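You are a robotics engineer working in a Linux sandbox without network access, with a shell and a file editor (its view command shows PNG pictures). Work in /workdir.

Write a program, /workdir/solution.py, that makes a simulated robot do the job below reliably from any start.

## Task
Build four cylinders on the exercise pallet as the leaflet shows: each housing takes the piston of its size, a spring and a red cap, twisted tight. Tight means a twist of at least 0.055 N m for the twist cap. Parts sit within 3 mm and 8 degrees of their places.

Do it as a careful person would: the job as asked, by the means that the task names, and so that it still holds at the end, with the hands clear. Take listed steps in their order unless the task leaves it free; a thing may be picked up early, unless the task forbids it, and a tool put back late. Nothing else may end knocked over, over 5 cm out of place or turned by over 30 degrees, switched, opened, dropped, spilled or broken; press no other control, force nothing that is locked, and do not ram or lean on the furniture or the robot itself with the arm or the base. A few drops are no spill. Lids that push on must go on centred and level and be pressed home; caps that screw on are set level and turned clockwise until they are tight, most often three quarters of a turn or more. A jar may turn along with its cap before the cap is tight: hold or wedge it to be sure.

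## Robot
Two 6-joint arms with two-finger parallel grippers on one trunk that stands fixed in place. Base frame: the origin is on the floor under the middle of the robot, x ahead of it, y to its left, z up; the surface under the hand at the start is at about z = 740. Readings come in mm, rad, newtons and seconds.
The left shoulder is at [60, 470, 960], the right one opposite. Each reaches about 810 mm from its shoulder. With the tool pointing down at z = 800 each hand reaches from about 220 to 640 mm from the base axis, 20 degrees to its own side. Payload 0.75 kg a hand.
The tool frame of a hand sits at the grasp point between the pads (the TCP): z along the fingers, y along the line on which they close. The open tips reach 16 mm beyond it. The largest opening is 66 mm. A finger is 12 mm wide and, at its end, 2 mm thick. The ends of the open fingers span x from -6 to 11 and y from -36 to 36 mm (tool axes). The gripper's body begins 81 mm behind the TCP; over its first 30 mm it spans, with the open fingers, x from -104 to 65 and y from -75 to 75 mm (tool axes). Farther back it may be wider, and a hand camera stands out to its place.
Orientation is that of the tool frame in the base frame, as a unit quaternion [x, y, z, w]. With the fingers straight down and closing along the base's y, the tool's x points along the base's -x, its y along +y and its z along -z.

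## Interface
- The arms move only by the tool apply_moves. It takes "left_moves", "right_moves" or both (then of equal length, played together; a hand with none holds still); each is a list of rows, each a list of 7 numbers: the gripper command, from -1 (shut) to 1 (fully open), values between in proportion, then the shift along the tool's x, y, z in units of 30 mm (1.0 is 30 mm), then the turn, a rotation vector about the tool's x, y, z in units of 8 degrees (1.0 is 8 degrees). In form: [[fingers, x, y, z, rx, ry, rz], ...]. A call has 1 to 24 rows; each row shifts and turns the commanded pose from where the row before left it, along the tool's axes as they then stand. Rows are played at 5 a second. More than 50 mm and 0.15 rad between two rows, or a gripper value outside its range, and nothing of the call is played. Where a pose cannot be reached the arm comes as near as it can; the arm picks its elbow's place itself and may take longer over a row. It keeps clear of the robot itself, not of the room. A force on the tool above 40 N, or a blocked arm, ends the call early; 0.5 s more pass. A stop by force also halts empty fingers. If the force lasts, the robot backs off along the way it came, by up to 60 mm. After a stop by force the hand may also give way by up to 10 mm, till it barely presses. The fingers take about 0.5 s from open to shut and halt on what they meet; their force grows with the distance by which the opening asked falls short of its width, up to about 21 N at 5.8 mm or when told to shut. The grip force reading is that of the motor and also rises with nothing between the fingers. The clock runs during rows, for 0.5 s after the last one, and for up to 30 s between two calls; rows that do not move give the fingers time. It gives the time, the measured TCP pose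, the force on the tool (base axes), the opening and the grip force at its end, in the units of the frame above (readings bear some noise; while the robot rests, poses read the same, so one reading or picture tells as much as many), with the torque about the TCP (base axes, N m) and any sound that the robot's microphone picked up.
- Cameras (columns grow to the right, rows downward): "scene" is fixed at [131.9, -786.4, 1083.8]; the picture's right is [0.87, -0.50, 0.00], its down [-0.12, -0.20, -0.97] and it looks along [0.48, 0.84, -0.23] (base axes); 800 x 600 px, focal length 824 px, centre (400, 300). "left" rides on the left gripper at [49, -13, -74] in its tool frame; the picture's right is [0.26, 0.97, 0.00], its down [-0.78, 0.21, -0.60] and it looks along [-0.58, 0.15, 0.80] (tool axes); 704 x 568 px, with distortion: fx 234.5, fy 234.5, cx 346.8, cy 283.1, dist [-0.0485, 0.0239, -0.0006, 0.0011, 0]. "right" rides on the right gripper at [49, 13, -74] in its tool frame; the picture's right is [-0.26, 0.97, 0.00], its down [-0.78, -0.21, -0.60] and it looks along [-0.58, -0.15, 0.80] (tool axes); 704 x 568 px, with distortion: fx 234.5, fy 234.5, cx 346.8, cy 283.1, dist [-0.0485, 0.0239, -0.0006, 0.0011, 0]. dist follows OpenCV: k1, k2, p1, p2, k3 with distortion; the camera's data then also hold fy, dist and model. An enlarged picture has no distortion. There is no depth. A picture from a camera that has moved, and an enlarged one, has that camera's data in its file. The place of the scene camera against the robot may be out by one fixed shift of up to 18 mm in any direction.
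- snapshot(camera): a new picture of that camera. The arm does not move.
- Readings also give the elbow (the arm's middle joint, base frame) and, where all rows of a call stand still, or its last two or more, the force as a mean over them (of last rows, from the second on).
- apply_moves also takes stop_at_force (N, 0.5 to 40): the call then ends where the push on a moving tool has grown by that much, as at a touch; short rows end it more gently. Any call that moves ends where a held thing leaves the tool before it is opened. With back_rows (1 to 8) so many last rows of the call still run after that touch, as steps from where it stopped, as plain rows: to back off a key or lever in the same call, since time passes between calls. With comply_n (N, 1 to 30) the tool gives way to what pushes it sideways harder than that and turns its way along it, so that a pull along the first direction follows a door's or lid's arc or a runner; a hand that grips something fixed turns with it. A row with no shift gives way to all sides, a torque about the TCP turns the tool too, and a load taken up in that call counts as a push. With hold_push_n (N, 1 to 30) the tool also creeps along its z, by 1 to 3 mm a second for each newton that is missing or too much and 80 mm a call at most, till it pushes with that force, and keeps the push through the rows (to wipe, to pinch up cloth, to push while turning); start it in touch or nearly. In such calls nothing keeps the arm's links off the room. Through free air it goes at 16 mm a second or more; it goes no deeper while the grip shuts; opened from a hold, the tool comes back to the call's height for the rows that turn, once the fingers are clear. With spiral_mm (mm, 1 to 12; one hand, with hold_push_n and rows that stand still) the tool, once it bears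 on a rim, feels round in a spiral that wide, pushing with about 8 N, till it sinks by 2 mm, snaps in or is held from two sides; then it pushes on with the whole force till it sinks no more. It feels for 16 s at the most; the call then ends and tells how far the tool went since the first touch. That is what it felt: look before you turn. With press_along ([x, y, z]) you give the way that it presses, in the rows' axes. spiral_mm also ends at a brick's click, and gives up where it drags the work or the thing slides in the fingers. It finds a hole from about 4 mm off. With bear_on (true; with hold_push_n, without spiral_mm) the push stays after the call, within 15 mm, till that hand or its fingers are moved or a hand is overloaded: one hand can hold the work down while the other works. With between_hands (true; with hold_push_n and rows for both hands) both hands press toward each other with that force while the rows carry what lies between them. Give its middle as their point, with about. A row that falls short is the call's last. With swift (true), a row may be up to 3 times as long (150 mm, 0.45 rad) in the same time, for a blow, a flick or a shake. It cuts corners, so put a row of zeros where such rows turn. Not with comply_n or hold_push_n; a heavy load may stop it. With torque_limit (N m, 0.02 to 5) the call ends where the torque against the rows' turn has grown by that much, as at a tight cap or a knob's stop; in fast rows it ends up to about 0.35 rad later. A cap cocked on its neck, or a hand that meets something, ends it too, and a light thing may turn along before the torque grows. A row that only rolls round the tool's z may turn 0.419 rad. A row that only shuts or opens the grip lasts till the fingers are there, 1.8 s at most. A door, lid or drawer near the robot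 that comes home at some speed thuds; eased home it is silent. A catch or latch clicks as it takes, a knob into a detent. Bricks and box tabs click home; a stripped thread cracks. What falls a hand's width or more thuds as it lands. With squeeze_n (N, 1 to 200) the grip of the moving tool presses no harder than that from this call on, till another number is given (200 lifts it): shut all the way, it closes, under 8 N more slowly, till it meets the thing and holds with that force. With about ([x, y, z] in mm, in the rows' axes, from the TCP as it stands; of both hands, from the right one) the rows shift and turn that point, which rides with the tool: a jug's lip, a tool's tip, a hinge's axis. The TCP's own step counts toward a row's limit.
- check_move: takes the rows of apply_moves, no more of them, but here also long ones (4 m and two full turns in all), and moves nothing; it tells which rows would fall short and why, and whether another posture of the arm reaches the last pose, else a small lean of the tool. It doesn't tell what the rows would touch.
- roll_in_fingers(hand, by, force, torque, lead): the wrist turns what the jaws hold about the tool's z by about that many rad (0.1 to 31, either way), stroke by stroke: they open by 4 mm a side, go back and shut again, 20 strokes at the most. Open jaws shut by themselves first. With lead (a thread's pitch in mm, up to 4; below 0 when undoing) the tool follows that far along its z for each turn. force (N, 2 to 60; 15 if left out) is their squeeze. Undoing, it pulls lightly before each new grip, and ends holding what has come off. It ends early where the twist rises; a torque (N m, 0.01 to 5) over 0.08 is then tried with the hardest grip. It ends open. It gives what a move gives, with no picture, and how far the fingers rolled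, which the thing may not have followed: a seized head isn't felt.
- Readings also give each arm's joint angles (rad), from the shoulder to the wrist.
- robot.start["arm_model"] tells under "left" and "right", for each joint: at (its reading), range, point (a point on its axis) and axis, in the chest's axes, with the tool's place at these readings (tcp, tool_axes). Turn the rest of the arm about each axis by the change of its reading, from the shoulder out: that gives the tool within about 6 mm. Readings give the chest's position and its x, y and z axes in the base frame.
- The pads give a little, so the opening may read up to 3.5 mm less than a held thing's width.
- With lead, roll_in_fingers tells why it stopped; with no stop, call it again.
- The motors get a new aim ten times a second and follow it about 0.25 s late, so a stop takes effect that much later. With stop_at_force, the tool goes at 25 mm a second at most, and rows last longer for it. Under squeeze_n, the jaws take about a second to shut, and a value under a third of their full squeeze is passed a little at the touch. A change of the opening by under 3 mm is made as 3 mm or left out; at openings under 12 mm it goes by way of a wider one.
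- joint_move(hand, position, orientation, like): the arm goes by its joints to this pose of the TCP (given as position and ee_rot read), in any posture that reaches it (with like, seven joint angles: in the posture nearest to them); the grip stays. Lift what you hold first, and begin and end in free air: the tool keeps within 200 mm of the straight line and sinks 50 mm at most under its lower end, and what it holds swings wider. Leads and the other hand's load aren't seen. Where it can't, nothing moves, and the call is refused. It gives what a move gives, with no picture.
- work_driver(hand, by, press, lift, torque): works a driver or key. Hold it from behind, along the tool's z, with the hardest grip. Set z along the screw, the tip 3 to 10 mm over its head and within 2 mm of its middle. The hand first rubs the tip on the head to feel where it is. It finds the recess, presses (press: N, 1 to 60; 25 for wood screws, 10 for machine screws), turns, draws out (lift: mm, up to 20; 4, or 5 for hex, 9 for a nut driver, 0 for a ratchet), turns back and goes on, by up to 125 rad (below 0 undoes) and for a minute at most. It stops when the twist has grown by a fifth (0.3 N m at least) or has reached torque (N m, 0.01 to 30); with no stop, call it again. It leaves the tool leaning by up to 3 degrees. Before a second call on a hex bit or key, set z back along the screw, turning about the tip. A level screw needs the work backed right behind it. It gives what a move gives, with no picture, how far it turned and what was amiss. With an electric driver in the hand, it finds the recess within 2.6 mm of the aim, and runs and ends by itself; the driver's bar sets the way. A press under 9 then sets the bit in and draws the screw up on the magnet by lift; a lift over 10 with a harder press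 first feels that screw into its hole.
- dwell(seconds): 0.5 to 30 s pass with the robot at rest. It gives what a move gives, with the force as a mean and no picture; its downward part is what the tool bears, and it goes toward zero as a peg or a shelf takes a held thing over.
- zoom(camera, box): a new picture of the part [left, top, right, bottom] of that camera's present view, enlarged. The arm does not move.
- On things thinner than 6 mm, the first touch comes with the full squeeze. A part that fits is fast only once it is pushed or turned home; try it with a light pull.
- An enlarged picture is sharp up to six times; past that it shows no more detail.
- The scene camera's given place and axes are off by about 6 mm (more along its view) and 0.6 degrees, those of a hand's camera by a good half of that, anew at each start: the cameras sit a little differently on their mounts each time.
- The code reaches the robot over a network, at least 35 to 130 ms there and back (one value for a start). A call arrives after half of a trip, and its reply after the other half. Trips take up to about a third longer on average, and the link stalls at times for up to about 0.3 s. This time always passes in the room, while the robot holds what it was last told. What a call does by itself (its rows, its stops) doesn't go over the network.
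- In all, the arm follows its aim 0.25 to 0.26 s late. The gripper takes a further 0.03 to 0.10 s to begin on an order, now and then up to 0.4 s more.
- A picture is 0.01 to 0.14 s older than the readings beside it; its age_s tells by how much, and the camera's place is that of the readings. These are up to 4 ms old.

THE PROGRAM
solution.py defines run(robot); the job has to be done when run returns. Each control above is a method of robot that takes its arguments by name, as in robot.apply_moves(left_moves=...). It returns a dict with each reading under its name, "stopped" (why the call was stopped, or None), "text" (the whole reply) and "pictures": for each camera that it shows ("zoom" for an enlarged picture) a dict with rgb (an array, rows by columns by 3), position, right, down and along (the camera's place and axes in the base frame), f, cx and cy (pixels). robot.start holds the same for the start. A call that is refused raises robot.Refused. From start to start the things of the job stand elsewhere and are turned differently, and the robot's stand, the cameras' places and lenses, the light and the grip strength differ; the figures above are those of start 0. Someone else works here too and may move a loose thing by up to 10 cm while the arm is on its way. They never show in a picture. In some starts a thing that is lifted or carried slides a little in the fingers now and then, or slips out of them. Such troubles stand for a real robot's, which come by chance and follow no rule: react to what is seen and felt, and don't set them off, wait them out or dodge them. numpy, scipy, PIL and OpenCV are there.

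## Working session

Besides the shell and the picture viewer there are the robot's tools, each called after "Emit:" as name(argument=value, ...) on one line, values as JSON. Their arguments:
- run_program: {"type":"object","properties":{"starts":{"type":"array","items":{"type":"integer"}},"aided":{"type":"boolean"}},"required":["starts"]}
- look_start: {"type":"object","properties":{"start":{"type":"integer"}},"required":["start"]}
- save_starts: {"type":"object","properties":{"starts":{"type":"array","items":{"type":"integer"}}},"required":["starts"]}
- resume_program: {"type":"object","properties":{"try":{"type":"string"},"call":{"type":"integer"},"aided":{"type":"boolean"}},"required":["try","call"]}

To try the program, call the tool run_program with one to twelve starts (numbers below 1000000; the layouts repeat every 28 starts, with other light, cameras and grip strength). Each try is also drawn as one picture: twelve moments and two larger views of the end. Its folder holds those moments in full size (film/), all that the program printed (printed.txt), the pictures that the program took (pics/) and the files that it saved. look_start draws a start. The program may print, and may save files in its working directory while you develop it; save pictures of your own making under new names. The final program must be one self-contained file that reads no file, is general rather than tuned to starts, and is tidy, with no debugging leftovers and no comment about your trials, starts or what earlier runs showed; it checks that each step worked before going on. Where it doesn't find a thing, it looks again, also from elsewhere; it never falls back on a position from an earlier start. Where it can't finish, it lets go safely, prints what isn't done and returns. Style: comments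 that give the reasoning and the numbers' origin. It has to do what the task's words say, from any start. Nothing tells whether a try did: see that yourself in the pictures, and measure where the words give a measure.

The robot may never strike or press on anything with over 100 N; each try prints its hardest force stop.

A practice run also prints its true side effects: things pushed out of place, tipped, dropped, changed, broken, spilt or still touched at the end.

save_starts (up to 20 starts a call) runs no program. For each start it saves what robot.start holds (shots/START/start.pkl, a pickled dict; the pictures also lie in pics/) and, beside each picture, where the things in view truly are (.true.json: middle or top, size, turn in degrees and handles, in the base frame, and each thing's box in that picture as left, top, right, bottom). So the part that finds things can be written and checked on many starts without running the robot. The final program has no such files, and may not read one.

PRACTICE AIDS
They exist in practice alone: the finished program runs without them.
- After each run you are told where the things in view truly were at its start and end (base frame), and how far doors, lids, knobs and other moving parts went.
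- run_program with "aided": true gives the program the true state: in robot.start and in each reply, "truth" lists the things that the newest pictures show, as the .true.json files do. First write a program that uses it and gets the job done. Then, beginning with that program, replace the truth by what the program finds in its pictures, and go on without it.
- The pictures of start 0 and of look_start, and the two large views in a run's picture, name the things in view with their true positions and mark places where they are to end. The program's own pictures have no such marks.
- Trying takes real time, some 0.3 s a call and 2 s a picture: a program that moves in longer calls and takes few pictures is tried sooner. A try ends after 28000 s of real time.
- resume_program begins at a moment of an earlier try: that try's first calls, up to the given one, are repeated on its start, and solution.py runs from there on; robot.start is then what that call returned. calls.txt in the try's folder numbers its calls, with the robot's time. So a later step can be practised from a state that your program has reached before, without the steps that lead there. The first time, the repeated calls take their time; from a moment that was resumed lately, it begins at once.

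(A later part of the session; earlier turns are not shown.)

```bash
cd /workdir && cat src/a_base.py src/c_parts.py src/e_room.py src/f_finding.py
```

```text
import itertools
from contextlib import suppress
from dataclasses import dataclass
from functools import cache
from operator import itemgetter

import cv2
import numpy as np
from numpy.lib.stride_tricks import sliding_window_view
from scipy.optimize import least_squares
from scipy.spatial import ConvexHull
from scipy.spatial.transform import Rotation

# ---------------------------------------------------------------- geometry

UP = np.array([0.0, 0.0, 1.0])
DEG = np.pi / 180
norm = np.linalg.norm
SCORE = itemgetter(0)  # fits and options are tuples that begin with their score or cost


def unit(v):
    v = np.asarray(v, float)
    return v / np.maximum(norm(v, axis=-1, keepdims=True), 1e-12)


def rot(v):
    """The rotation matrix of a rotation vector."""
    return cv2.Rodrigues(np.asarray(v, float))[0]


def rotvec(R):
    return Rotation.from_matrix(R).as_rotvec()


def angle(a, b):
    return np.arccos(np.clip(unit(a) @ unit(b), -1, 1))


def swing(a, b):
    """The least rotation that takes direction a to direction b."""
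    return rot(unit(np.cross(a, b)) * angle(a, b))


def pose(R=np.eye(3), p=(0, 0, 0)):
    T = np.eye(4)
    T[:3, :3], T[:3, 3] = R, p
    return T


def inv(T):
    return pose(T[:3, :3].T, -T[:3, :3].T @ T[:3, 3])


def apply(T, P):
    return np.asarray(P, float) @ T[:3, :3].T + T[:3, 3]


def shifted(T, d):
    return pose(T[:3, :3], T[:3, 3] + d)


def turned(T, R, about):
    return pose(R @ T[:3, :3], about + R @ (T[:3, 3] - about))


def level(az):
    return np.array([np.cos(az), np.sin(az), 0.0])


def between(A, B, t):
    """The pose a share t of the way from A to B."""
    return pose(A[:3, :3] @ rot(t * rotvec(A[:3, :3].T @ B[:3, :3])), A[:3, 3] + t * (B[:3, 3] - A[:3, 3]))


def apart(A, B):
    """The distance and the angle between two poses."""
    return norm(A[:3, 3] - B[:3, 3]), norm(rotvec(A[:3, :3].T @ B[:3, :3]))


# DEV-BEGIN
np.set_printoptions(precision=1, suppress=True, linewidth=200)
SHOWN = [0]
QUIET = [False]
ROBOT = [None]


def note(*a):
    with open("log.txt", "a") as f:
        print("#%d" % getattr(ROBOT[0], "n", 0), *[("%.2f" % x if isinstance(x, (float, np.floating)) else x) for x in a], file=f)


def show(v, items, name, extra=None):
    if QUIET[0]:
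        return
    im = v.rgb[:, :, ::-1].copy()
    for S, T in items:
        for u in v.outline(S, T)[1][::2]:
            cv2.circle(im, tuple(np.round(u * 16).astype(int)), 14, (255, 0, 255), -1, cv2.LINE_AA, 4)
    n = getattr(ROBOT[0], "n", 0)
    cv2.imwrite(f"x{n:04d}_{name.replace(' ', '_')}.jpg", im, [cv2.IMWRITE_JPEG_QUALITY, 80])
    import pickle
    if KEEP[0]:
        np.savez(f"x{n:04d}_{name}", png=cv2.imencode(".png", v.rgb)[1], f=v.f, centre=v.centre, camera=v.camera, table=v.table,
                 rest=np.frombuffer(pickle.dumps(([(NAME(S), T) for S, T in v.covers], [(NAME(S), T) for S, T in items], extra)), np.uint8))


KEEP = [True]
NAMES = {}


def NAME(S):
    return NAMES.get(id(S)) or getattr(S, 'width', None)

# DEV-END
from b_vision import *  # DEV
# ---------------------------------------------------------------- the things
# All sizes are in mm and were measured by fitting outlines to enlarged pictures.

TABLE, BOARD, PLATE, POCKET = 740.0, 748.0, 792.7, 3.85
CLEAR = 0.55  # true fits find a larger share of a part's edges than this, false ones a smaller
POCKETS = {"far left": (56, 34.1), "far right": (56, -34.1), "near left": (-56, 34.1), "near right": (-56, -34.1)}


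class Pallet:
    """The top plate, seen from its middle: pockets, centre hole, outline, label."""
    freedom, colour = 6, None

    def __init__(self):
        E = [ring(2.75, 0, 1, step=0.7)]
        for c in POCKETS.values():
            E += [ring(21.75, 0, -1, c, 4), ring(20.7, 0, 1, c)]
        L, W, cut = 83.1, 57.2, 11
        C = [(L, W - cut, 0), (L - cut, W, 0), (cut - L, W, 0), (-L, W - cut, 0)]
        C += [(-x, -y, 0) for x, y, _ in C]
        E += [stroke(a, b, step=2.5) for a, b in zip(C, C[1:] + C[:1])]
        C = np.array([(-22.65, -57.1, 0), (28, -57.1, 0), (28, -41.1, 0), (-22.65, -41.1, 0)])
        E += [stroke(a, b, np.cross(UP, unit(b - a))) for a, b in zip(C, np.roll(C, -1, 0))]
        self.top = np.concatenate(E)
        self.floors = [(ring(20.6, -POCKET, 0, c), c) for c in POCKETS.values()]

    def edges(self, eye):
        E = [self.top]
        for F, c in self.floors:
            d = eye - F[:, :3]
            E.append(F[norm(F[:, :2] - d[:, :2] * F[:, 2:3] / d[:, 2:] - c, axis=1) < 20.2])
        return np.concatenate(E)


@dataclass(eq=False)
class Kind:
    name: str
    shape: object
    hull: list  # cylinders (r, z0, z1) that enclose it
    tilts: tuple  # the ways it can rest: (degrees, number of directions)
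    spot: float  # the radius of the patch of colour that it makes from above
    grain: float  # the step in which it is sought in a picture
    grip: float  # the height on its axis at which the fingertips take it
    past: float  # how far they reach past the axis
    width: float  # what lies between them then
    short: float  # how far short of its place it comes down
    dip: float  # the angle by which it is tipped then: its far edge low, or below 0 its near edge
    # Heights of its foot over the pocket's floor:
    mouth: float  # as it begins to go in
    safe: float  # from which it may be let go
    goal: float  # to which the fingers take it
    seat: float  # when it is home
    hover: float = 1.6  # how far over the mouth it is lined up; more if the piston's rod stands in its way
    beyond: float = 1.5  # how far past its place it is led while it rests on the mouth
    firm: float = 1.5  # the push, in mm of the hand's lag, at which it goes no further
    aside: float = 0.0  # how far a leaning hand keeps its lower corners back, for a thin part
    squeeze: float = 200
    odds: float = 1.0  # what a fit of its underside is worth: a bare disc fits anything round, many rings only themselves
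    rights: int = 18  # the tilt in degrees from which it still falls onto its foot
    makeshifts: tuple = ()  # other grips on it as it lies: (height on its axis, width, degrees from crosswise)

    def __post_init__(self):
        self.middle = UP * self.shape.height / 2
        self.skin = np.concatenate([ring(r, z, step=6)[:, :3] for r, z0, z1 in self.hull for z in (z0, z1)])
        self.body = np.concatenate([ring(0.8 * r, z, step=r / 3)[:, :3] for r, z0, z1 in self.hull for z in np.arange(z0 + 1, z1, 3)])
        self.bulk = Convex(self.skin + 1.5 * unit(self.skin - self.middle))


def housing(colour, bore):
    shape = Turned(colour, [(17.35, 20, 0.65, 24.15), (17.35, 19.4, 0, 25), (bore, 12.3, 0, 24), (0, 20, 0.65, 4)],
                   [(20, 0.65, 0), (20, 24.15, 0), (19.4, 25, 0), (17.35, 25, 1), (12.3, 24, -1), (bore, 24, 1)],
                   [(20, 0.65, 24.15)], 1.5)
    return Kind(colour + " housing", shape, [(20, 0, 25)], ((0, 1), (180, 1), (20, 8), (90, 12)), spot=18, grain=1.0,
                grip=15, past=2, width=40, short=2.8, dip=4 * DEG, mouth=POCKET, safe=2.95, goal=1.4, seat=0, odds=0.74)


def piston(colour, r, dip):
    shape = Turned(colour, [(0, r, 0.5, 3.95), (0, 4.27, 0, 23.8), (0, 3.7, 0, 24.4)],
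                   [(r, 0.5, 0), (r, 3.95, 0), (4.27, 23.8, 0), (3.7, 24.4, 0), (1.9, 24.4, 1), (4.27, 3.95, 0)],
                   [(r, 0.5, 3.95), (4.27, 3.95, 23.8)], 0.9)
    return Kind(colour + " piston", shape, [(r, 0, 4), (4.3, 4, 24.4)], ((0, 1), (27, 10), (102, 30)), spot=6, grain=0.7,
                grip=17, past=2, width=8.5, short=2.8, dip=dip * DEG, mouth=24, safe=19, goal=14.5, seat=2.95,
                makeshifts=((2.2, 2 * r, 0), (12.2, 25, 90)))


PALLET = Pallet()
GREEN, YELLOW, SILVER = housing("green", 10.8), housing("yellow", 10.8), housing("silver", 8.5)
BLUE, BRASS = piston("blue", 9.75, 7), piston("brass", 7.8, 4)  # the brass one has less play, and wedges if tipped far
ROD_ENDS = {kind: Turned(kind.shape.colour, [(0, 4.27, 0, 23.8), (0, 3.7, 0, 24.4)],
                         [(4.27, 23.8, 0), (3.7, 24.4, 0), (1.9, 24.4, 1)], [(4.27, 22, 23.8)], 0.4) for kind in (BLUE, BRASS)}
SPRING = Kind("black spring", Coil(), [(7, 0, 17.45)], ((0, 1), (90, 19)), spot=6, grain=0.5,
              grip=11.5, past=2, width=14, short=0.8, dip=-8 * DEG, mouth=26.4, safe=23.8, goal=20.5, seat=6.4,
              hover=2.4, beyond=0.8, squeeze=8, makeshifts=((8.7, 18, 0), (8.7, 19, 90)))
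CAP = Kind("red cap", Turned("red", [(4.9, 20, 4.4, 7.2), (5.2, 19.2, 4.4, 8), (13.2, 14.6, -0.3, 7.2), (4.9, 7.5, 2.2, 7.2)],
                             [(20, 4.4, 0), (20, 7.2, 0), (4.9, 7.4, 1), (14.6, -0.3, 0), (13.2, -0.3, 0), (7.5, 2.2, 0)],
                             [(20, 4.4, 7.2)], 1.5),
           [(15, 0, 4.4), (20, 4.4, 8)], ((0, 1), (180, 1), (18, 6)), spot=18, grain=1.0,
           grip=3.7, past=0, width=40, short=2.8, dip=2 * DEG, mouth=25.4, safe=24.7, goal=22.6, seat=21.95,
           hover=2.9, beyond=1, firm=2.2, aside=5, odds=1.35, rights=84)
KINDS = GREEN, YELLOW, SILVER, CAP, BLUE, BRASS, SPRING  # the large ones first

# What the leaflet shows in each pocket, in the order of its steps. The far
# pockets come first, so that no hand has to reach over a part just set in.
LEAFLET = {"far left": (SILVER, BRASS, SPRING, CAP), "far right": (YELLOW, BLUE, SPRING, CAP),
           "near left": (GREEN, BLUE, SPRING, CAP), "near right": (GREEN, BLUE, SPRING, CAP)}


def tipped(T, mid, tilts):
    """T, tipped about its point mid by each (degrees, number of directions)."""
    return [turned(T, rot(T[:3, :3] @ level(2 * np.pi * k / n) * t * DEG), apply(T, mid))
            for t, n in tilts for k in range(n)]


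def end_for_end(kind, T):
    return T @ pose(np.diag([-1, 1, -1]), 2 * kind.middle)


def outside(flat, height):
    """The distance from a prism, given those from its wall and from its ends."""
    return np.hypot(np.maximum(flat, 0), np.maximum(height, 0)) + np.minimum(np.maximum(flat, height), 0)


class Part:
    def __init__(self, kind, T):
        self.kind, self.pose = kind, T
        self.gaps = None  # mm by mm round it, the distance from the board and the hoses

    @property
    def middle(self):
        return apply(self.pose, self.kind.middle)

    @property
    def lowest(self):
        return apply(self.pose, self.kind.skin)[:, 2].min()

    @property
    def lies(self):
        return abs(self.pose[2, 2]) < 0.5

    @property
    def flipped(self):
        return self.pose[2, 2] < -0.7 and self.kind is not SPRING

    def distance(self, P):
        Q = apply(inv(self.pose), P)
        r = np.hypot(Q[:, 0], Q[:, 1])
        return np.min([outside(r - R, np.maximum(z0 - Q[:, 2], Q[:, 2] - z1)) for R, z0, z1 in self.kind.hull])

    def headroom(self, P):
        """The least distance of these points from the low things round it.
        Off its map there may be a plug, 10 mm high, anywhere."""
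        if self.gaps is None:
            return np.inf
        cell = np.round(P[:, :2] - self.middle[:2]).astype(int) + len(self.gaps) // 2
        mapped = ((cell >= 0) & (cell < len(self.gaps))).all(1)
        flat = np.where(mapped, self.gaps[tuple(np.where(mapped, cell.T, 0))], -30)
        return outside(flat, P[:, 2] - np.where(mapped, BOARD, TABLE + 10)).min()
from d_arm import *  # DEV
# ---------------------------------------------------------------- keeping clear

# The pallet in its holder, as three boxes: half length, half width and top.
HOLDER = ((105, 82, 753), (100, 75, 775), (84, 58, PLATE))
WALL = 595.0  # the table ends at a wall 600 mm to the left of the pallet's middle
BODY = 155.0  # check_move finds the hand clear of the robot's body when all of it is ahead of this x


@cache
def hand_points(width):
    """Points on the hand's skin. Past the fingers, the sizes are those given
    for the gripper's body and seen in the scene camera's pictures, with 3 mm to spare."""
    P = []
    for side, d in itertools.product((1, -1), (0, 3, 6, 10, 15, 21, 28, 36, 46, 60)):
        C = np.array(finger_corners(side, width, d)[4:])
        P += [*C, *(C[:2] + C[2:]) / 2]
    for xs, half, zs in (((33, 65), 31, (-73, -104)),  # the camera
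                         ((-33, 28), 78, (-94, -127)),  # the rails
                         ((-109, -70), 28, (-119, -165)),  # the bracket across from the camera
                         ((-35, 35), 35, (-170, -250))):  # the wrist
        P += itertools.product(xs, np.linspace(-half, half, 7), zs)
    return np.array(P, float)


class Room:
    """What the hands must keep clear of."""

    def __init__(self):
        self.pallet = None
        self.loose = []
        self.built = {pocket: [] for pocket in POCKETS}
        self.tried = []  # the hand's poses in the grasps made for the present step

    @property
    def parts(self):
        return sum(self.built.values(), self.loose)

    def floor(self, pocket):
        return apply(self.pallet, [*POCKETS[pocket], -POCKET])

    def build_in(self, pocket, kind):
        self.built[pocket].append(Part(kind, pose(p=self.floor(pocket) + UP * kind.seat)))

    def tried_on(self, part):
        return [H for H in self.tried if norm(H[:3, 3] - part.middle) < 25]

    def fixtures(self, P):
        """The distance of each point from the holder, the leaflet, the wall and the robot's body."""
        Q = apply(inv(self.pallet), P)
        gaps = [outside((abs(Q[:, :2]) - [length, width]).max(1), P[:, 2] - top) for length, width, top in HOLDER]
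        # The leaflet stands 190 mm or more behind the pallet's middle and leans back by 30 degrees.
        front = (190 - Q[:, 0]) * np.cos(30 * DEG) + (P[:, 2] - TABLE) * np.sin(30 * DEG)
        return np.min(gaps + [outside(abs(Q[:, 1]) - 200, front), WALL - Q[:, 1], P[:, 0] - BODY], 0)

    def clearance(self, P, spare=()):
        """The least distance of these points from all but the spared parts."""
        gaps = [P[:, 2].min() - TABLE, self.fixtures(P).min()]
        gaps += [part.distance(P) for part in self.parts
                 if part not in spare and norm(P - part.middle, axis=1).min() < 50]
        return min(gaps)

    def covers(self, spare=()):
        """The parts that may hide others in a picture."""
        return [(part.kind.shape, part.pose) for part in self.parts if part not in spare]
from e_room import *  # DEV
# ---------------------------------------------------------------- finding parts

SLIGHTLY = ((0, 1), (9, 6))  # the tilts tried on a part whose pose is roughly known
ANYHOW = tuple((tilt, round(16 * np.sin(tilt * DEG))) for tilt in range(20, 180, 20))  # on one that has fallen


def disc(r):
    a = np.arange(-int(r), int(r) + 1)
    return (np.hypot(*np.meshgrid(a, a)) <= r).astype(np.uint8)


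def mean_in(mask, r):
    return cv2.filter2D(mask.astype(np.float32), -1, disc(r) / disc(r).sum())


class Ground:
    """A picture laid flat at the height of its middle, a cell to the mm."""

    def __init__(self, view, middle, half):
        steps = np.arange(-half, half + 1.0)
        self.points = middle + np.stack(np.meshgrid(steps, steps, [0], indexing="ij"), -1)[:, :, 0]
        self.seen = view.shows(self.points.reshape(-1, 3)).reshape(len(steps), -1)
        blur = 0.3 * view.f / view.depth(middle)
        self.rgb = view.sample(cv2.GaussianBlur(view.rgb, (0, 0), blur), view.pixel(self.points))
        self.seen &= self.rgb.any(-1)  # the corners that undistorting leaves empty
        self.colour = colours(self.rgb, view.table)

    def shows(self, p, r):
        """Whether all within r of p is in the picture."""
        near = norm(self.points - p, axis=-1) < r
        return near.sum() > 3 * r * r and self.seen[near].all()

    def spots(self, kind):
        """Patches of the kind's colour and size as (score, point), the clearest first."""
        colour = self.colour
        if kind is SPRING:  # the ground shows through it: it is only darker than what is round it
            light = colour["light"].astype(np.float32)
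            mask = cv2.morphologyEx(light, cv2.MORPH_CLOSE, disc(11)) - light > 0.22
            mask &= mean_in(colour["blue"] | colour["green"] | colour["brass"] | colour["red"], 3) < 0.1
        else:
            mask = colour[kind.shape.colour]
        mask, r = mask & self.seen, kind.spot
        near, far = 1.3 * r + 6, 1.3 * r + 12
        around = (mean_in(mask, far) * far ** 2 - mean_in(mask, near) * near ** 2) / (far ** 2 - near ** 2)
        score = cv2.GaussianBlur(mean_in(mask, r) - around, (0, 0), 2)
        peaks = (score == cv2.dilate(score, disc(r + 5))) & (score > 0.3) & (mean_in(self.seen, r + 4) > 0.97)
        return sorted(zip(score[peaks], self.points[peaks]), key=SCORE, reverse=True)

    def gaps(self):
        """For each cell, how far it is from the board or anything else on the table."""
        taken = (mean_in(self.seen & ~self.colour["table"], 1.5) > 0.6).astype(np.uint8)
        return cv2.distanceTransform(1 - taken, cv2.DIST_L2, 3).clip(0, 30) - cv2.distanceTransform(taken, cv2.DIST_L2, 3).clip(0, 30)


def tint(view, kind, P):
    """The share of these points, of those that show, that has the part's colour in the picture."""
    P = P[view.shows(P)]
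    if len(P) == 0:
        return 0.0
    return colours(view.sample(view.rgb, view.pixel(P)[None]), view.table, 0.7)[kind.shape.colour].mean()


def sight(view, kind, T, reach, tilts, depth):
    """Fit a part within reach mm of pose T, and depth mm nearer or farther. Rings of
    another part may fit too, but a true fit has the part's colour on 70 % of its body or more."""
    guesses = tipped(T, kind.middle, tilts)
    if kind is SPRING:
        guesses = [G @ pose(about_z(k * np.pi / 3)) for G in guesses for k in range(6)]
    score, T = view.find(kind.shape, view.at_depths(guesses, kind.middle, (-depth, 0, depth)), reach, kind.grain)
    return score * (1 if kind is SPRING else min(1, tint(view, kind, apply(T, kind.body)) / 0.7) ** 2), T


def likeliest(view, kind, fits):
    """The best fit, given that a part's two ends are not equally easy to fit."""
    def worth(fit):
        part = Part(kind, fit[1])
        if kind in ROD_ENDS:  # a piston cannot stand on its rod
            return 0 if part.flipped else fit[0]
        return fit[0] * (kind.odds if part.pose[:3, 2] @ (view.eye - part.middle) < 0 else 1)

    return max(fits, key=worth)


def either_end(view, kind, fit):
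    """The fit, or the same end for end: a housing or a cap has much the same outline both ways."""
    if kind is SPRING or kind in ROD_ENDS:
        return fit
    return likeliest(view, kind, [fit, sight(view, kind, end_for_end(kind, fit[1]), 5, SLIGHTLY, 3)])


def identify(view, kind, p, tilts):
    """Fit a part at a spot, at any of these tilts. The first fit may have got only
    the widest part of its outline right, so tilts round that one are tried too."""
    first = likeliest(view, kind, [sight(view, kind, pose(p=p - kind.middle), 10, [tilt], 7) for tilt in tilts])
    if kind is SPRING or first[0] < 0.25:
        return first
    second = sight(view, kind, first[1], 5, ((0, 1), (6, 6), (12, 12), (18, 18)), 3)
    return either_end(view, kind, likeliest(view, kind, [first, second]))


def stands_out(view, part):
    """Whether the part's colour ends with it. The holder and the leaflet are large patches of silver."""
    if part.kind is SPRING:
        return True
    reach = norm(part.kind.skin - part.kind.middle, axis=1).max() + 2
    facing = pose(swing(UP, view.eye - part.middle), part.middle)
    return tint(view, part.kind, apply(facing, ring(reach, 0)[:, :3])) < 0.45


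def coiled_round(view, T):
    """Whether a spring stands round the rod of the piston at pose T. Beside a bare rod the colour
    changes smoothly, and this measure of its kinks is about 0.1; a wire makes it 0.2 to 0.7."""
    level_with_top = T[:3, 3] + 20.5 * UP
    toward = np.arctan2(*(view.eye - level_with_top)[1::-1])
    across = np.arange(4.7, 7.7, 0.15)[:, None] * level(toward + np.pi / 2)
    P = np.array([level_with_top + d * level(toward) + side * across for d in np.arange(-2.5, 2.6, 0.5) for side in (1, -1)])
    lines = view.sample(view.smooth, view.pixel(P)) / np.sqrt(view.table + 8)
    return np.median(norm(lines[:, 8:] + lines[:, :-8] - 2 * lines[:, 4:-4], axis=-1).max(1)) > 0.15


def end_bare(view, kind, T):
    """Whether the end of the piston's rod shows all round: a spring that stood too high would cross it."""
    return tint(view, kind, apply(T, ring(2.9, 24.4, step=0.3)[:, :3])) > 0.93


def settled(part, eye, trust):
    """What stands on a flat surface is quite upright, and what lies on the table rests on it: a few
    degrees are the fit's error, and so is a distance from the eye that is more than trust mm out."""
    axis, height = part.pose[:3, 2], part.lowest - TABLE
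    if abs(axis[2]) > np.cos(5 * DEG):
        part.pose = turned(part.pose, swing(axis, UP * np.sign(axis[2])), part.middle)
    elif height < 4:
        ray = eye - part.middle
        part.pose = shifted(part.pose, ray / ray[2] * (np.clip(height, -trust, trust) - height))
    return part
```

```bash
cd /workdir && cat src/h_planning.py; cat devrun.py
```

```text
from g_calibration import *  # DEV
# ---------------------------------------------------------------- planning
# The fingers always close across a part's axis. What counts then is the pitch,
# the angle between the hand and that axis: it is the hand's lean once the part
# is upright, and the far pockets are within reach only with a good lean.

PRESS = 22.0  # N on a cap while it is turned; with the joints' friction it stays short of the stop at 40
SPREAD = 28  # the fingers' opening on a cap's top, which leaves each 4 mm to its edge
STAGES = ((-175, 0), (-175, -65), (-175, 65), (-230, 0))  # bare table that both arms reach, from the pallet


@dataclass
class Grasp:
    cost: float
    arm: Arm
    hand: np.ndarray
    way: np.ndarray  # the way in, per mm of height
    span: float
    opening: float


def gripping(kind, turn, pitch, past):
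    """The hand's pose in the part's frame."""
    R = leaning(turn, pitch)
    return pose(R, UP * kind.grip + R @ [-kind.aside * np.sin(pitch), 0, past])


def carrying(X, foot, az, tilt, toward):
    """The pose of a hand that leans toward az and puts the foot of a part
    held as X there, the part's top tipped toward another azimuth."""
    R = swing(X[:3, 2], UP)
    R = rot(tilt * level(toward + np.pi / 2)) @ about_z(az + np.pi / 2 - np.arctan2(R[1, 1], R[0, 1])) @ R
    return pose(R, foot - R @ X[:3, 3])


def strain(arm, H):
    """A cost for a pose: the forearm's roll is the softest joint, near a straight wrist
    or elbow small steps take large turns, the shoulder ends soon, and a hand turned round comes in backward."""
    q = arm.joints(H)
    return 1.2 * abs(q[3]) + np.maximum([0.45 - q[4], 0.9 - q[2], q[1] - 1.16, abs(q[5]) - 0.8], 0) @ [7, 4, 80, 0.8]


def reaches_along(arm, H, way):
    return all(arm.reaches(shifted(H, -way * back)) for back in (-3, 40))


def way_in(room, arm, kind, X, pocket):
    """The best (cost, azimuth of the hand) for setting in a part held as X; None if there is none."""
    floor, options = room.floor(pocket), []
    for turn in np.arange(-70, 71, 10) * DEG:
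        az = arm.bearing(floor) + turn
        H = carrying(X, floor + UP * kind.safe, az, kind.dip, arm.bearing(floor))
        lean = angle(H[:3, 2], -UP) / DEG  # past 50 degrees the camera is too low to see into the housing
        if lean < 50 and reaches_along(arm, H, arm.slant(floor)):
            options.append((2 * abs(turn) + strain(arm, H) + 0.4 * max(0, lean - 40), az, H))
    for cost, az, H in sorted(options, key=SCORE):
        if room.clearance(apply(H, hand_points(kind.width + 14)), room.built[pocket]) > 3:
            return cost, az
    return None


def frames(part):
    """The part's frame with its y level; for a spring, with either end as its top."""
    axis = part.pose[:3, 2]
    for z in (axis, -axis) if part.kind is SPRING else (axis,):
        y = unit(np.cross(UP, z)) if abs(z[2]) < 0.9999 else np.array([0, 1.0, 0])
        yield pose(np.c_[np.cross(y, z), y, z], part.middle - z * part.kind.middle[2])


def proper_grips(room, arm, part, pocket):
    """The hand's poses that take the part as it is set in, as (cost of the way onward, pose, width)."""
    kind = part.kind
    past = -3 if kind in ROD_ENDS and part.lowest > PLATE - 10 else kind.past  # a piston wedged in its bore shows only its end
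    # Straight in if it can be, and with some degrees to spare; else by way of
    # the table, where a part can be stood up, or at the least turned round.
    direct = {pitch: way_in(room, arm, kind, inv(gripping(kind, 0, pitch * DEG, past)), pocket) for pitch in range(5, 60, 5)}
    onward = {pitch: 22 for pitch in range(-110, 111, 10)}
    onward |= {pitch: 12 + 0.2 * max(0, abs(pitch - 25) - 30) for pitch in range(-30, 71, 5)}
    onward |= {pitch: route[0] + (12, 1, 0)[sum(bool(direct.get(pitch + d)) for d in (-5, 5))]
               for pitch, route in direct.items() if route}
    for F, turn, pitch in itertools.product(frames(part), range(0, 360, 15), onward):
        H = F @ gripping(kind, turn * DEG, pitch * DEG, past)
        lean = angle(H[:3, 2], -UP)
        if lean < 53 * DEG and abs(H[2, 1]) < 0.52:  # else the camera or a fingertip would touch the table
            if part.lies:  # a leaning fingertip then reaches low enough with its corner
                H = F @ gripping(kind, turn * DEG, pitch * DEG, kind.past * (1 - np.sin(lean) - abs(H[2, 1])))
            yield onward[pitch], H, kind.width


def makeshift_grips(part):
    """The same for grips that only serve to fetch a lying part from where the hand can hardly turn: end to
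    end, or on a piston's disc. The fingers close on a level line, their lower corners 2.2 mm over the table.
    If they close askew, the part turns or is held by its corners."""
    heading = np.arctan2(part.pose[1, 2], part.pose[0, 2])
    leans = np.outer([1, -1], [10, 20, 30, 35, 40, 43, 45, 47, 49]).ravel() * DEG
    for (height, span, turn), side, askew, lean in itertools.product(
            part.kind.makeshifts if part.lies else (), (0, 180), range(-42, 43, 7), leans):
        az = heading + (turn + side + askew) * DEG
        p = apply(part.pose, UP * height) + 4 * np.sin(lean) * level(az)
        p[2] = max(part.lowest + 2.2 + 5.05 * abs(np.sin(lean)), 0 if turn else p[2] - 3)
        yield 26 + 0.008 * askew ** 2, pose(leaning(az, lean), p), span


def overturning_grips(part):
    """The same for a part that stands on its head. The hand leans as far as it can, so that it
    can turn the part by a right angle. The fingertips' lower corners are just past the part's axis."""
    for az, lean in itertools.product(range(0, 360, 15), (-48, -45, -42, 42, 45, 48) if part.flipped else ()):
        R, ahead = leaning(az * DEG, lean * DEG), np.sign(lean)
        corner = np.array([*part.middle[:2], part.lowest + 2.2]) + 0.5 * ahead * level(az * DEG)
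        yield 26 + (48 - abs(lean)) / 2, pose(R, corner - 5.05 * ahead * R[:, 0]), part.kind.width


def approach(room, arm, part, H, span):
    """The best way in and opening for the hand's pose H, as a Grasp; None if it would hit something."""
    p, best = H[:3, 3], None
    ways = arm.slant(p), arm.slant(p, 0.3), H[:3, 2] / -H[2, 2], -UP
    for (i, way), (j, spare) in itertools.product(enumerate(ways), enumerate((16, 11, 7))):
        cost = 0.4 * i + 0.6 * j
        if (best and cost >= best.cost) or not reaches_along(arm, H, way):
            continue
        P = apply(H, hand_points(span + spare))
        P = np.concatenate([P - way * back for back in (0, 4, 8, 13, 19, 27, 38)])
        hard, soft = room.clearance(P, [part]), part.headroom(P)
        own = part.distance(P)
        # The edge of the board or a hose only nudges a finger aside.
        cost += 2.5 * max(0, 4 - hard) + 1.5 * max(0, 3 - soft) + 1.5 * max(0, 3.5 - own)
        if hard > 1 and soft > -4 and own > 1 and (not best or cost < best.cost):
            best = Grasp(cost, arm, H, way, span, span + spare)
    return best


def plan(room, arms, part, pocket):
    """The best grasp on a part that is meant for this pocket; None if there is none."""
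    options, best = [], None
    for arm in arms:
        for cost, H, span in (*proper_grips(room, arm, part, pocket), *makeshift_grips(part), *overturning_grips(part)):
            if arm.reaches(H):
                again = sum(apart(H, failed)[1] < 25 * DEG for failed in room.tried_on(part))
                cost += strain(arm, H) + 8 * abs(H[2, 1]) + 2 * abs(angle(H[:3, 2], -UP) - 22 * DEG) + 5 * again
                options.append((cost, arm, H, span))
    for cost, arm, H, span in sorted(options, key=SCORE):
        if best and cost >= best.cost:
            break
        grasp = approach(room, arm, part, H, span)
        if grasp and (not best or grasp.cost + cost < best.cost):
            best = grasp
            best.cost += cost
    return best


def way_down(room, arms, arm, pocket):
    """The hand's pose that sets the held part down on the table for a better
    grasp: on its foot, or so nearly that it rights itself, or else lying."""
    kind, X = arm.held.kind, arm.held.pose
    stages = [apply(room.pallet, [x, y, TABLE - PLATE]) for x, y in STAGES]
    space = [min([70] + [norm(part.middle - p) for part in room.loose]) for p in stages]
    stages = [p for p, free in zip(stages, space) if free == max(space)]
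    lying = sorted(itertools.product(range(-16, 33, 8), range(-36, 37, 12)), key=norm)
    standing = [(tilt, 0) for tilt in range(0, kind.rights + 1, 6)]
    for tilt, spin in standing + [(kind.tilts[-1][0] + more, spin) for more, spin in lying]:
        stands = tilt <= kind.rights
        R = about_y(tilt * DEG) @ about_z(spin * DEG - np.arctan2(X[2, 1], X[2, 0]))  # tipped so as to bring the hand upright
        options = []
        for stage in stages if stands else stages[:1]:
            parts = [Part(kind, pose(about_z(az * DEG) @ R, stage)) for az in range(0, 360, 20)]
            poses = [shifted(part.pose, UP * (TABLE - part.lowest)) @ inv(X) for part in parts]
            poses = sorted((H for H in poses if reaches_along(arm, H, -UP)
                            and room.clearance(apply(H, hand_points(arm.span + 14))) > 1.2), key=lambda H: strain(arm, H))
            for H in poses[:1] if stands else poses:  # a standing part is the same from all sides
                grasp = plan(room, arms, Part(kind, pose(p=stage) if stands else H @ X), pocket)
                options.append((strain(arm, H) + (grasp.cost if grasp else 99), H))
        if options:
            return min(options, key=SCORE)[1]
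    return None


def lookout(room, arms, pocket):
    """An arm and its pose for a slanting look into a pocket's housing, between the fingers. The first arm is preferred."""
    top, options = room.floor(pocket) + 25 * UP, []
    for arm, lean in itertools.product(arms, range(15, 45, 5)):
        R = leaning(arm.bearing(top), lean * DEG)
        H = pose(R, top - 50 * R[:, 2])
        if arm.reaches(H):
            options.append((lean + 8 * strain(arm, H) + 7 * arms.index(arm), arm, H))
    return min(options, key=SCORE)[1:]


def strokes(room, arms, pocket):
    """The arm, and its poses 4 degrees apart, for turning this pocket's cap by 52 degrees
    clockwise. The first arm is preferred. A leaning fingertip bears with its lower corner."""
    top, options = apply(room.built[pocket][-1].pose, UP * CAP.shape.height), []
    for arm, lean, turn in itertools.product(arms, range(15, 50, 5), range(-30, 31, 10)):
        axes = [leaning(arm.bearing(top) + (turn + a) * DEG, lean * DEG) for a in range(26, -27, -4)]
        poses = [pose(R, top - R @ [5.05, 0, 0]) for R in axes]
        if all(reaches_along(arm, H, arm.slant(top)) and within(inverse(arm.side, arm.bearing_down(H, PRESS)), RANGES)
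               and room.clearance(apply(H, hand_points(SPREAD)), room.built[pocket]) > 3 for H in (poses[0], poses[-1])):
            cost = max(strain(arm, H) for H in poses) + abs(turn * DEG) + abs(lean - 25) * DEG + 1.5 * arms.index(arm)
            options.append((cost, arm, poses))
    if not options:
        raise Unfinished("neither hand can twist a cap")
    return min(options, key=SCORE)[1:]
# dev harness
import sys; sys.path.insert(0,'/workdir/src')
import pickle,os,glob,json,time,traceback
import a_base
from i_job import *
import c_parts
TIMES=[]
SHAPES={**{k.name:k.shape for k in KINDS},**{k.name+' bulk':k.bulk for k in KINDS},'pallet':PALLET,'blue end':ROD_ENDS[BLUE],'brass end':ROD_ENDS[BRASS]}
a_base.NAMES.update({id(S):n for n,S in SHAPES.items()})
KIND={k.name:k for k in KINDS}
def loadview(path):
    d=np.load(path); covers,items,extra=pickle.loads(d['rest'].tobytes())
    v=View(dict(rgb=cv2.imdecode(d['png'],1),f=float(d['f']),cx=d['centre'][0]+.5,cy=d['centre'][1]+.5),d['camera'],d['table'])
    v.covers=[(SHAPES[n] if isinstance(n,str) else Fingers(n),T) for n,T in covers]
    return v,items,extra
class Counted:
    def __init__(s,robot,n=0): s.__dict__.update(r=robot,n=n,start=robot.start,Refused=robot.Refused)
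    def __getattr__(s,name):
        if name.startswith('__'): raise AttributeError(name)
        def f(**k):
            if s.n>LIMIT[0]: raise Stop()
            s.n+=1; t=time.time(); r=getattr(s.r,name)(**k); rows=len(k.get('left_moves',k.get('right_moves',[])))
            TIMES.append((name,rows,time.time()-t,len(r.get('pictures',{}))))
            if r.get('stopped'): note('STOPPED',r['stopped'])
            if 'truth' in r and name=='zoom': TRUTH[0]=r['truth']
            if r.get('sound'): note('SOUND',r['sound'])
            return r
        return f
    def __getstate__(s): return {'n':s.n}
    def __setstate__(s,d): s.__dict__.update(d)
TRUTH=[None]
_note=a_base.note
def true_line(near):
    T=TRUTH[0]
    if T is None: return ''
    things=T['things'] if isinstance(T,dict) else T
    D={t['name'].split()[-1]:t for t in things if norm(np.array(t['centre'][:2])-near[:2])<30}
    s=' '.join(f"{k}{np.array(t['centre'][:2],int)} t{t['tilt']} z{np.array(t['foot_top_z'],int)}" for k,t in D.items() if k in('cap','housing'))
    return s+(' yaw %d REL %d'%(D['housing']['yaw'],(D['cap']['yaw']-D['housing']['yaw'])%360) if 'cap' in D and 'housing' in D else '')
_look=Arm.look
def look(arm,point=None,half=None):
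    v=_look(arm,point,half)
    if point is not None and TRUTH[0] is not None and 800<point[2]<830:
        s=true_line(np.array(point))
        if 'REL' in s: note('      TRUE',s)
    return v
Arm.look=look
class Stop(BaseException): pass
class Pk(pickle.Pickler):
    def persistent_id(s,o): return o.name if isinstance(o,Kind) else None
class Un(pickle.Unpickler):
    def find_class(s,m,n): return super().find_class('i_job' if n=='Part' else m,n)
    def persistent_load(s,n): return [k for k in KINDS if k.name==n][0]
STOP=[None]; LIMIT=[10**6]; BUDGET=[170]; T0=time.time()
def checkpoint(job,name):
    rb=job.arms[0].robot
    for a in job.arms: a.reply={k:v for k,v in a.reply.items() if k!='pictures'}
    with open(f"ck_{name.replace(' ','_')}.pkl",'wb') as f: Pk(f).dump(job)
    note('=====',name,'t',int(job.arm.reply['time_s']),'real',int(time.time()-T0))
    LIMIT[0]=rb.n+BUDGET[0]
    if STOP[0] and name.startswith(STOP[0]): raise Stop()
Job.checkpoint=checkpoint
def load(path):
    return Un(open(path if path.startswith('/') else '/workdir/runs/'+path,'rb')).load()
def start_no(): return int(os.getcwd().split('start')[-1].split('_')[0])
def main(robot,resume=None,stop=None,work=None):
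    STOP[0]=stop
    if resume:
        job=load(resume); rb=job.arms[0].robot; rb.__dict__.update(r=robot,start=robot.start,Refused=robot.Refused)
    else:
        rb=Counted(robot); job=Job(rb)
    a_base.ROBOT[0]=rb
    try:
        (work or Job.work)(job); job.leave(); job.report(); print('DONE')
    except Stop: print('stop')
    except Exception:
        e=traceback.format_exc(); note(e); print(e[-200:])
    for n in {t[0] for t in TIMES}: note(n,len([t for t in TIMES if t[0]==n]),'rows',sum(t[1] for t in TIMES if t[0]==n),'time',sum(t[2] for t in TIMES if t[0]==n))
    note('cpu',time.process_time())
    print('calls',rb.n,'real',int(time.time()-T0))
# ---- chaos: drop the held part somewhere on its way, to practise the recovery
CHAOS={'p':0,'left':0,'kinds':None,'rng':None}
_play=Arm.play
def play(arm,aims,**o):
    C=CHAOS
    if arm.held and C['left']>0 and len(aims)>6 and (C['kinds'] is None or arm.held.kind.name.split()[-1] in C['kinds']) and C['rng'].random()<C['p']:
        C['left']-=1; k=int(C['rng'].integers(4,len(aims)))
        _play(arm,aims[:k],**o); op=arm.opening
        note('CHAOS drop',arm.held.kind.name,arm.load.middle)
        arm.opening=min(66,arm.span+10); _play(arm,[arm.aim]*3); arm.opening=op; _play(arm,[arm.aim]*4)
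        arm.reply['stopped']='chaos: the held thing left the tool'
        raise Mishap(arm.reply['stopped'])
    return _play(arm,aims,**o)
Arm.play=play
def chaos(p,left,kinds=None,seed=0):
    CHAOS.update(p=p,left=left,kinds=kinds,rng=np.random.default_rng(start_no()+seed)); BUDGET[0]=300
```

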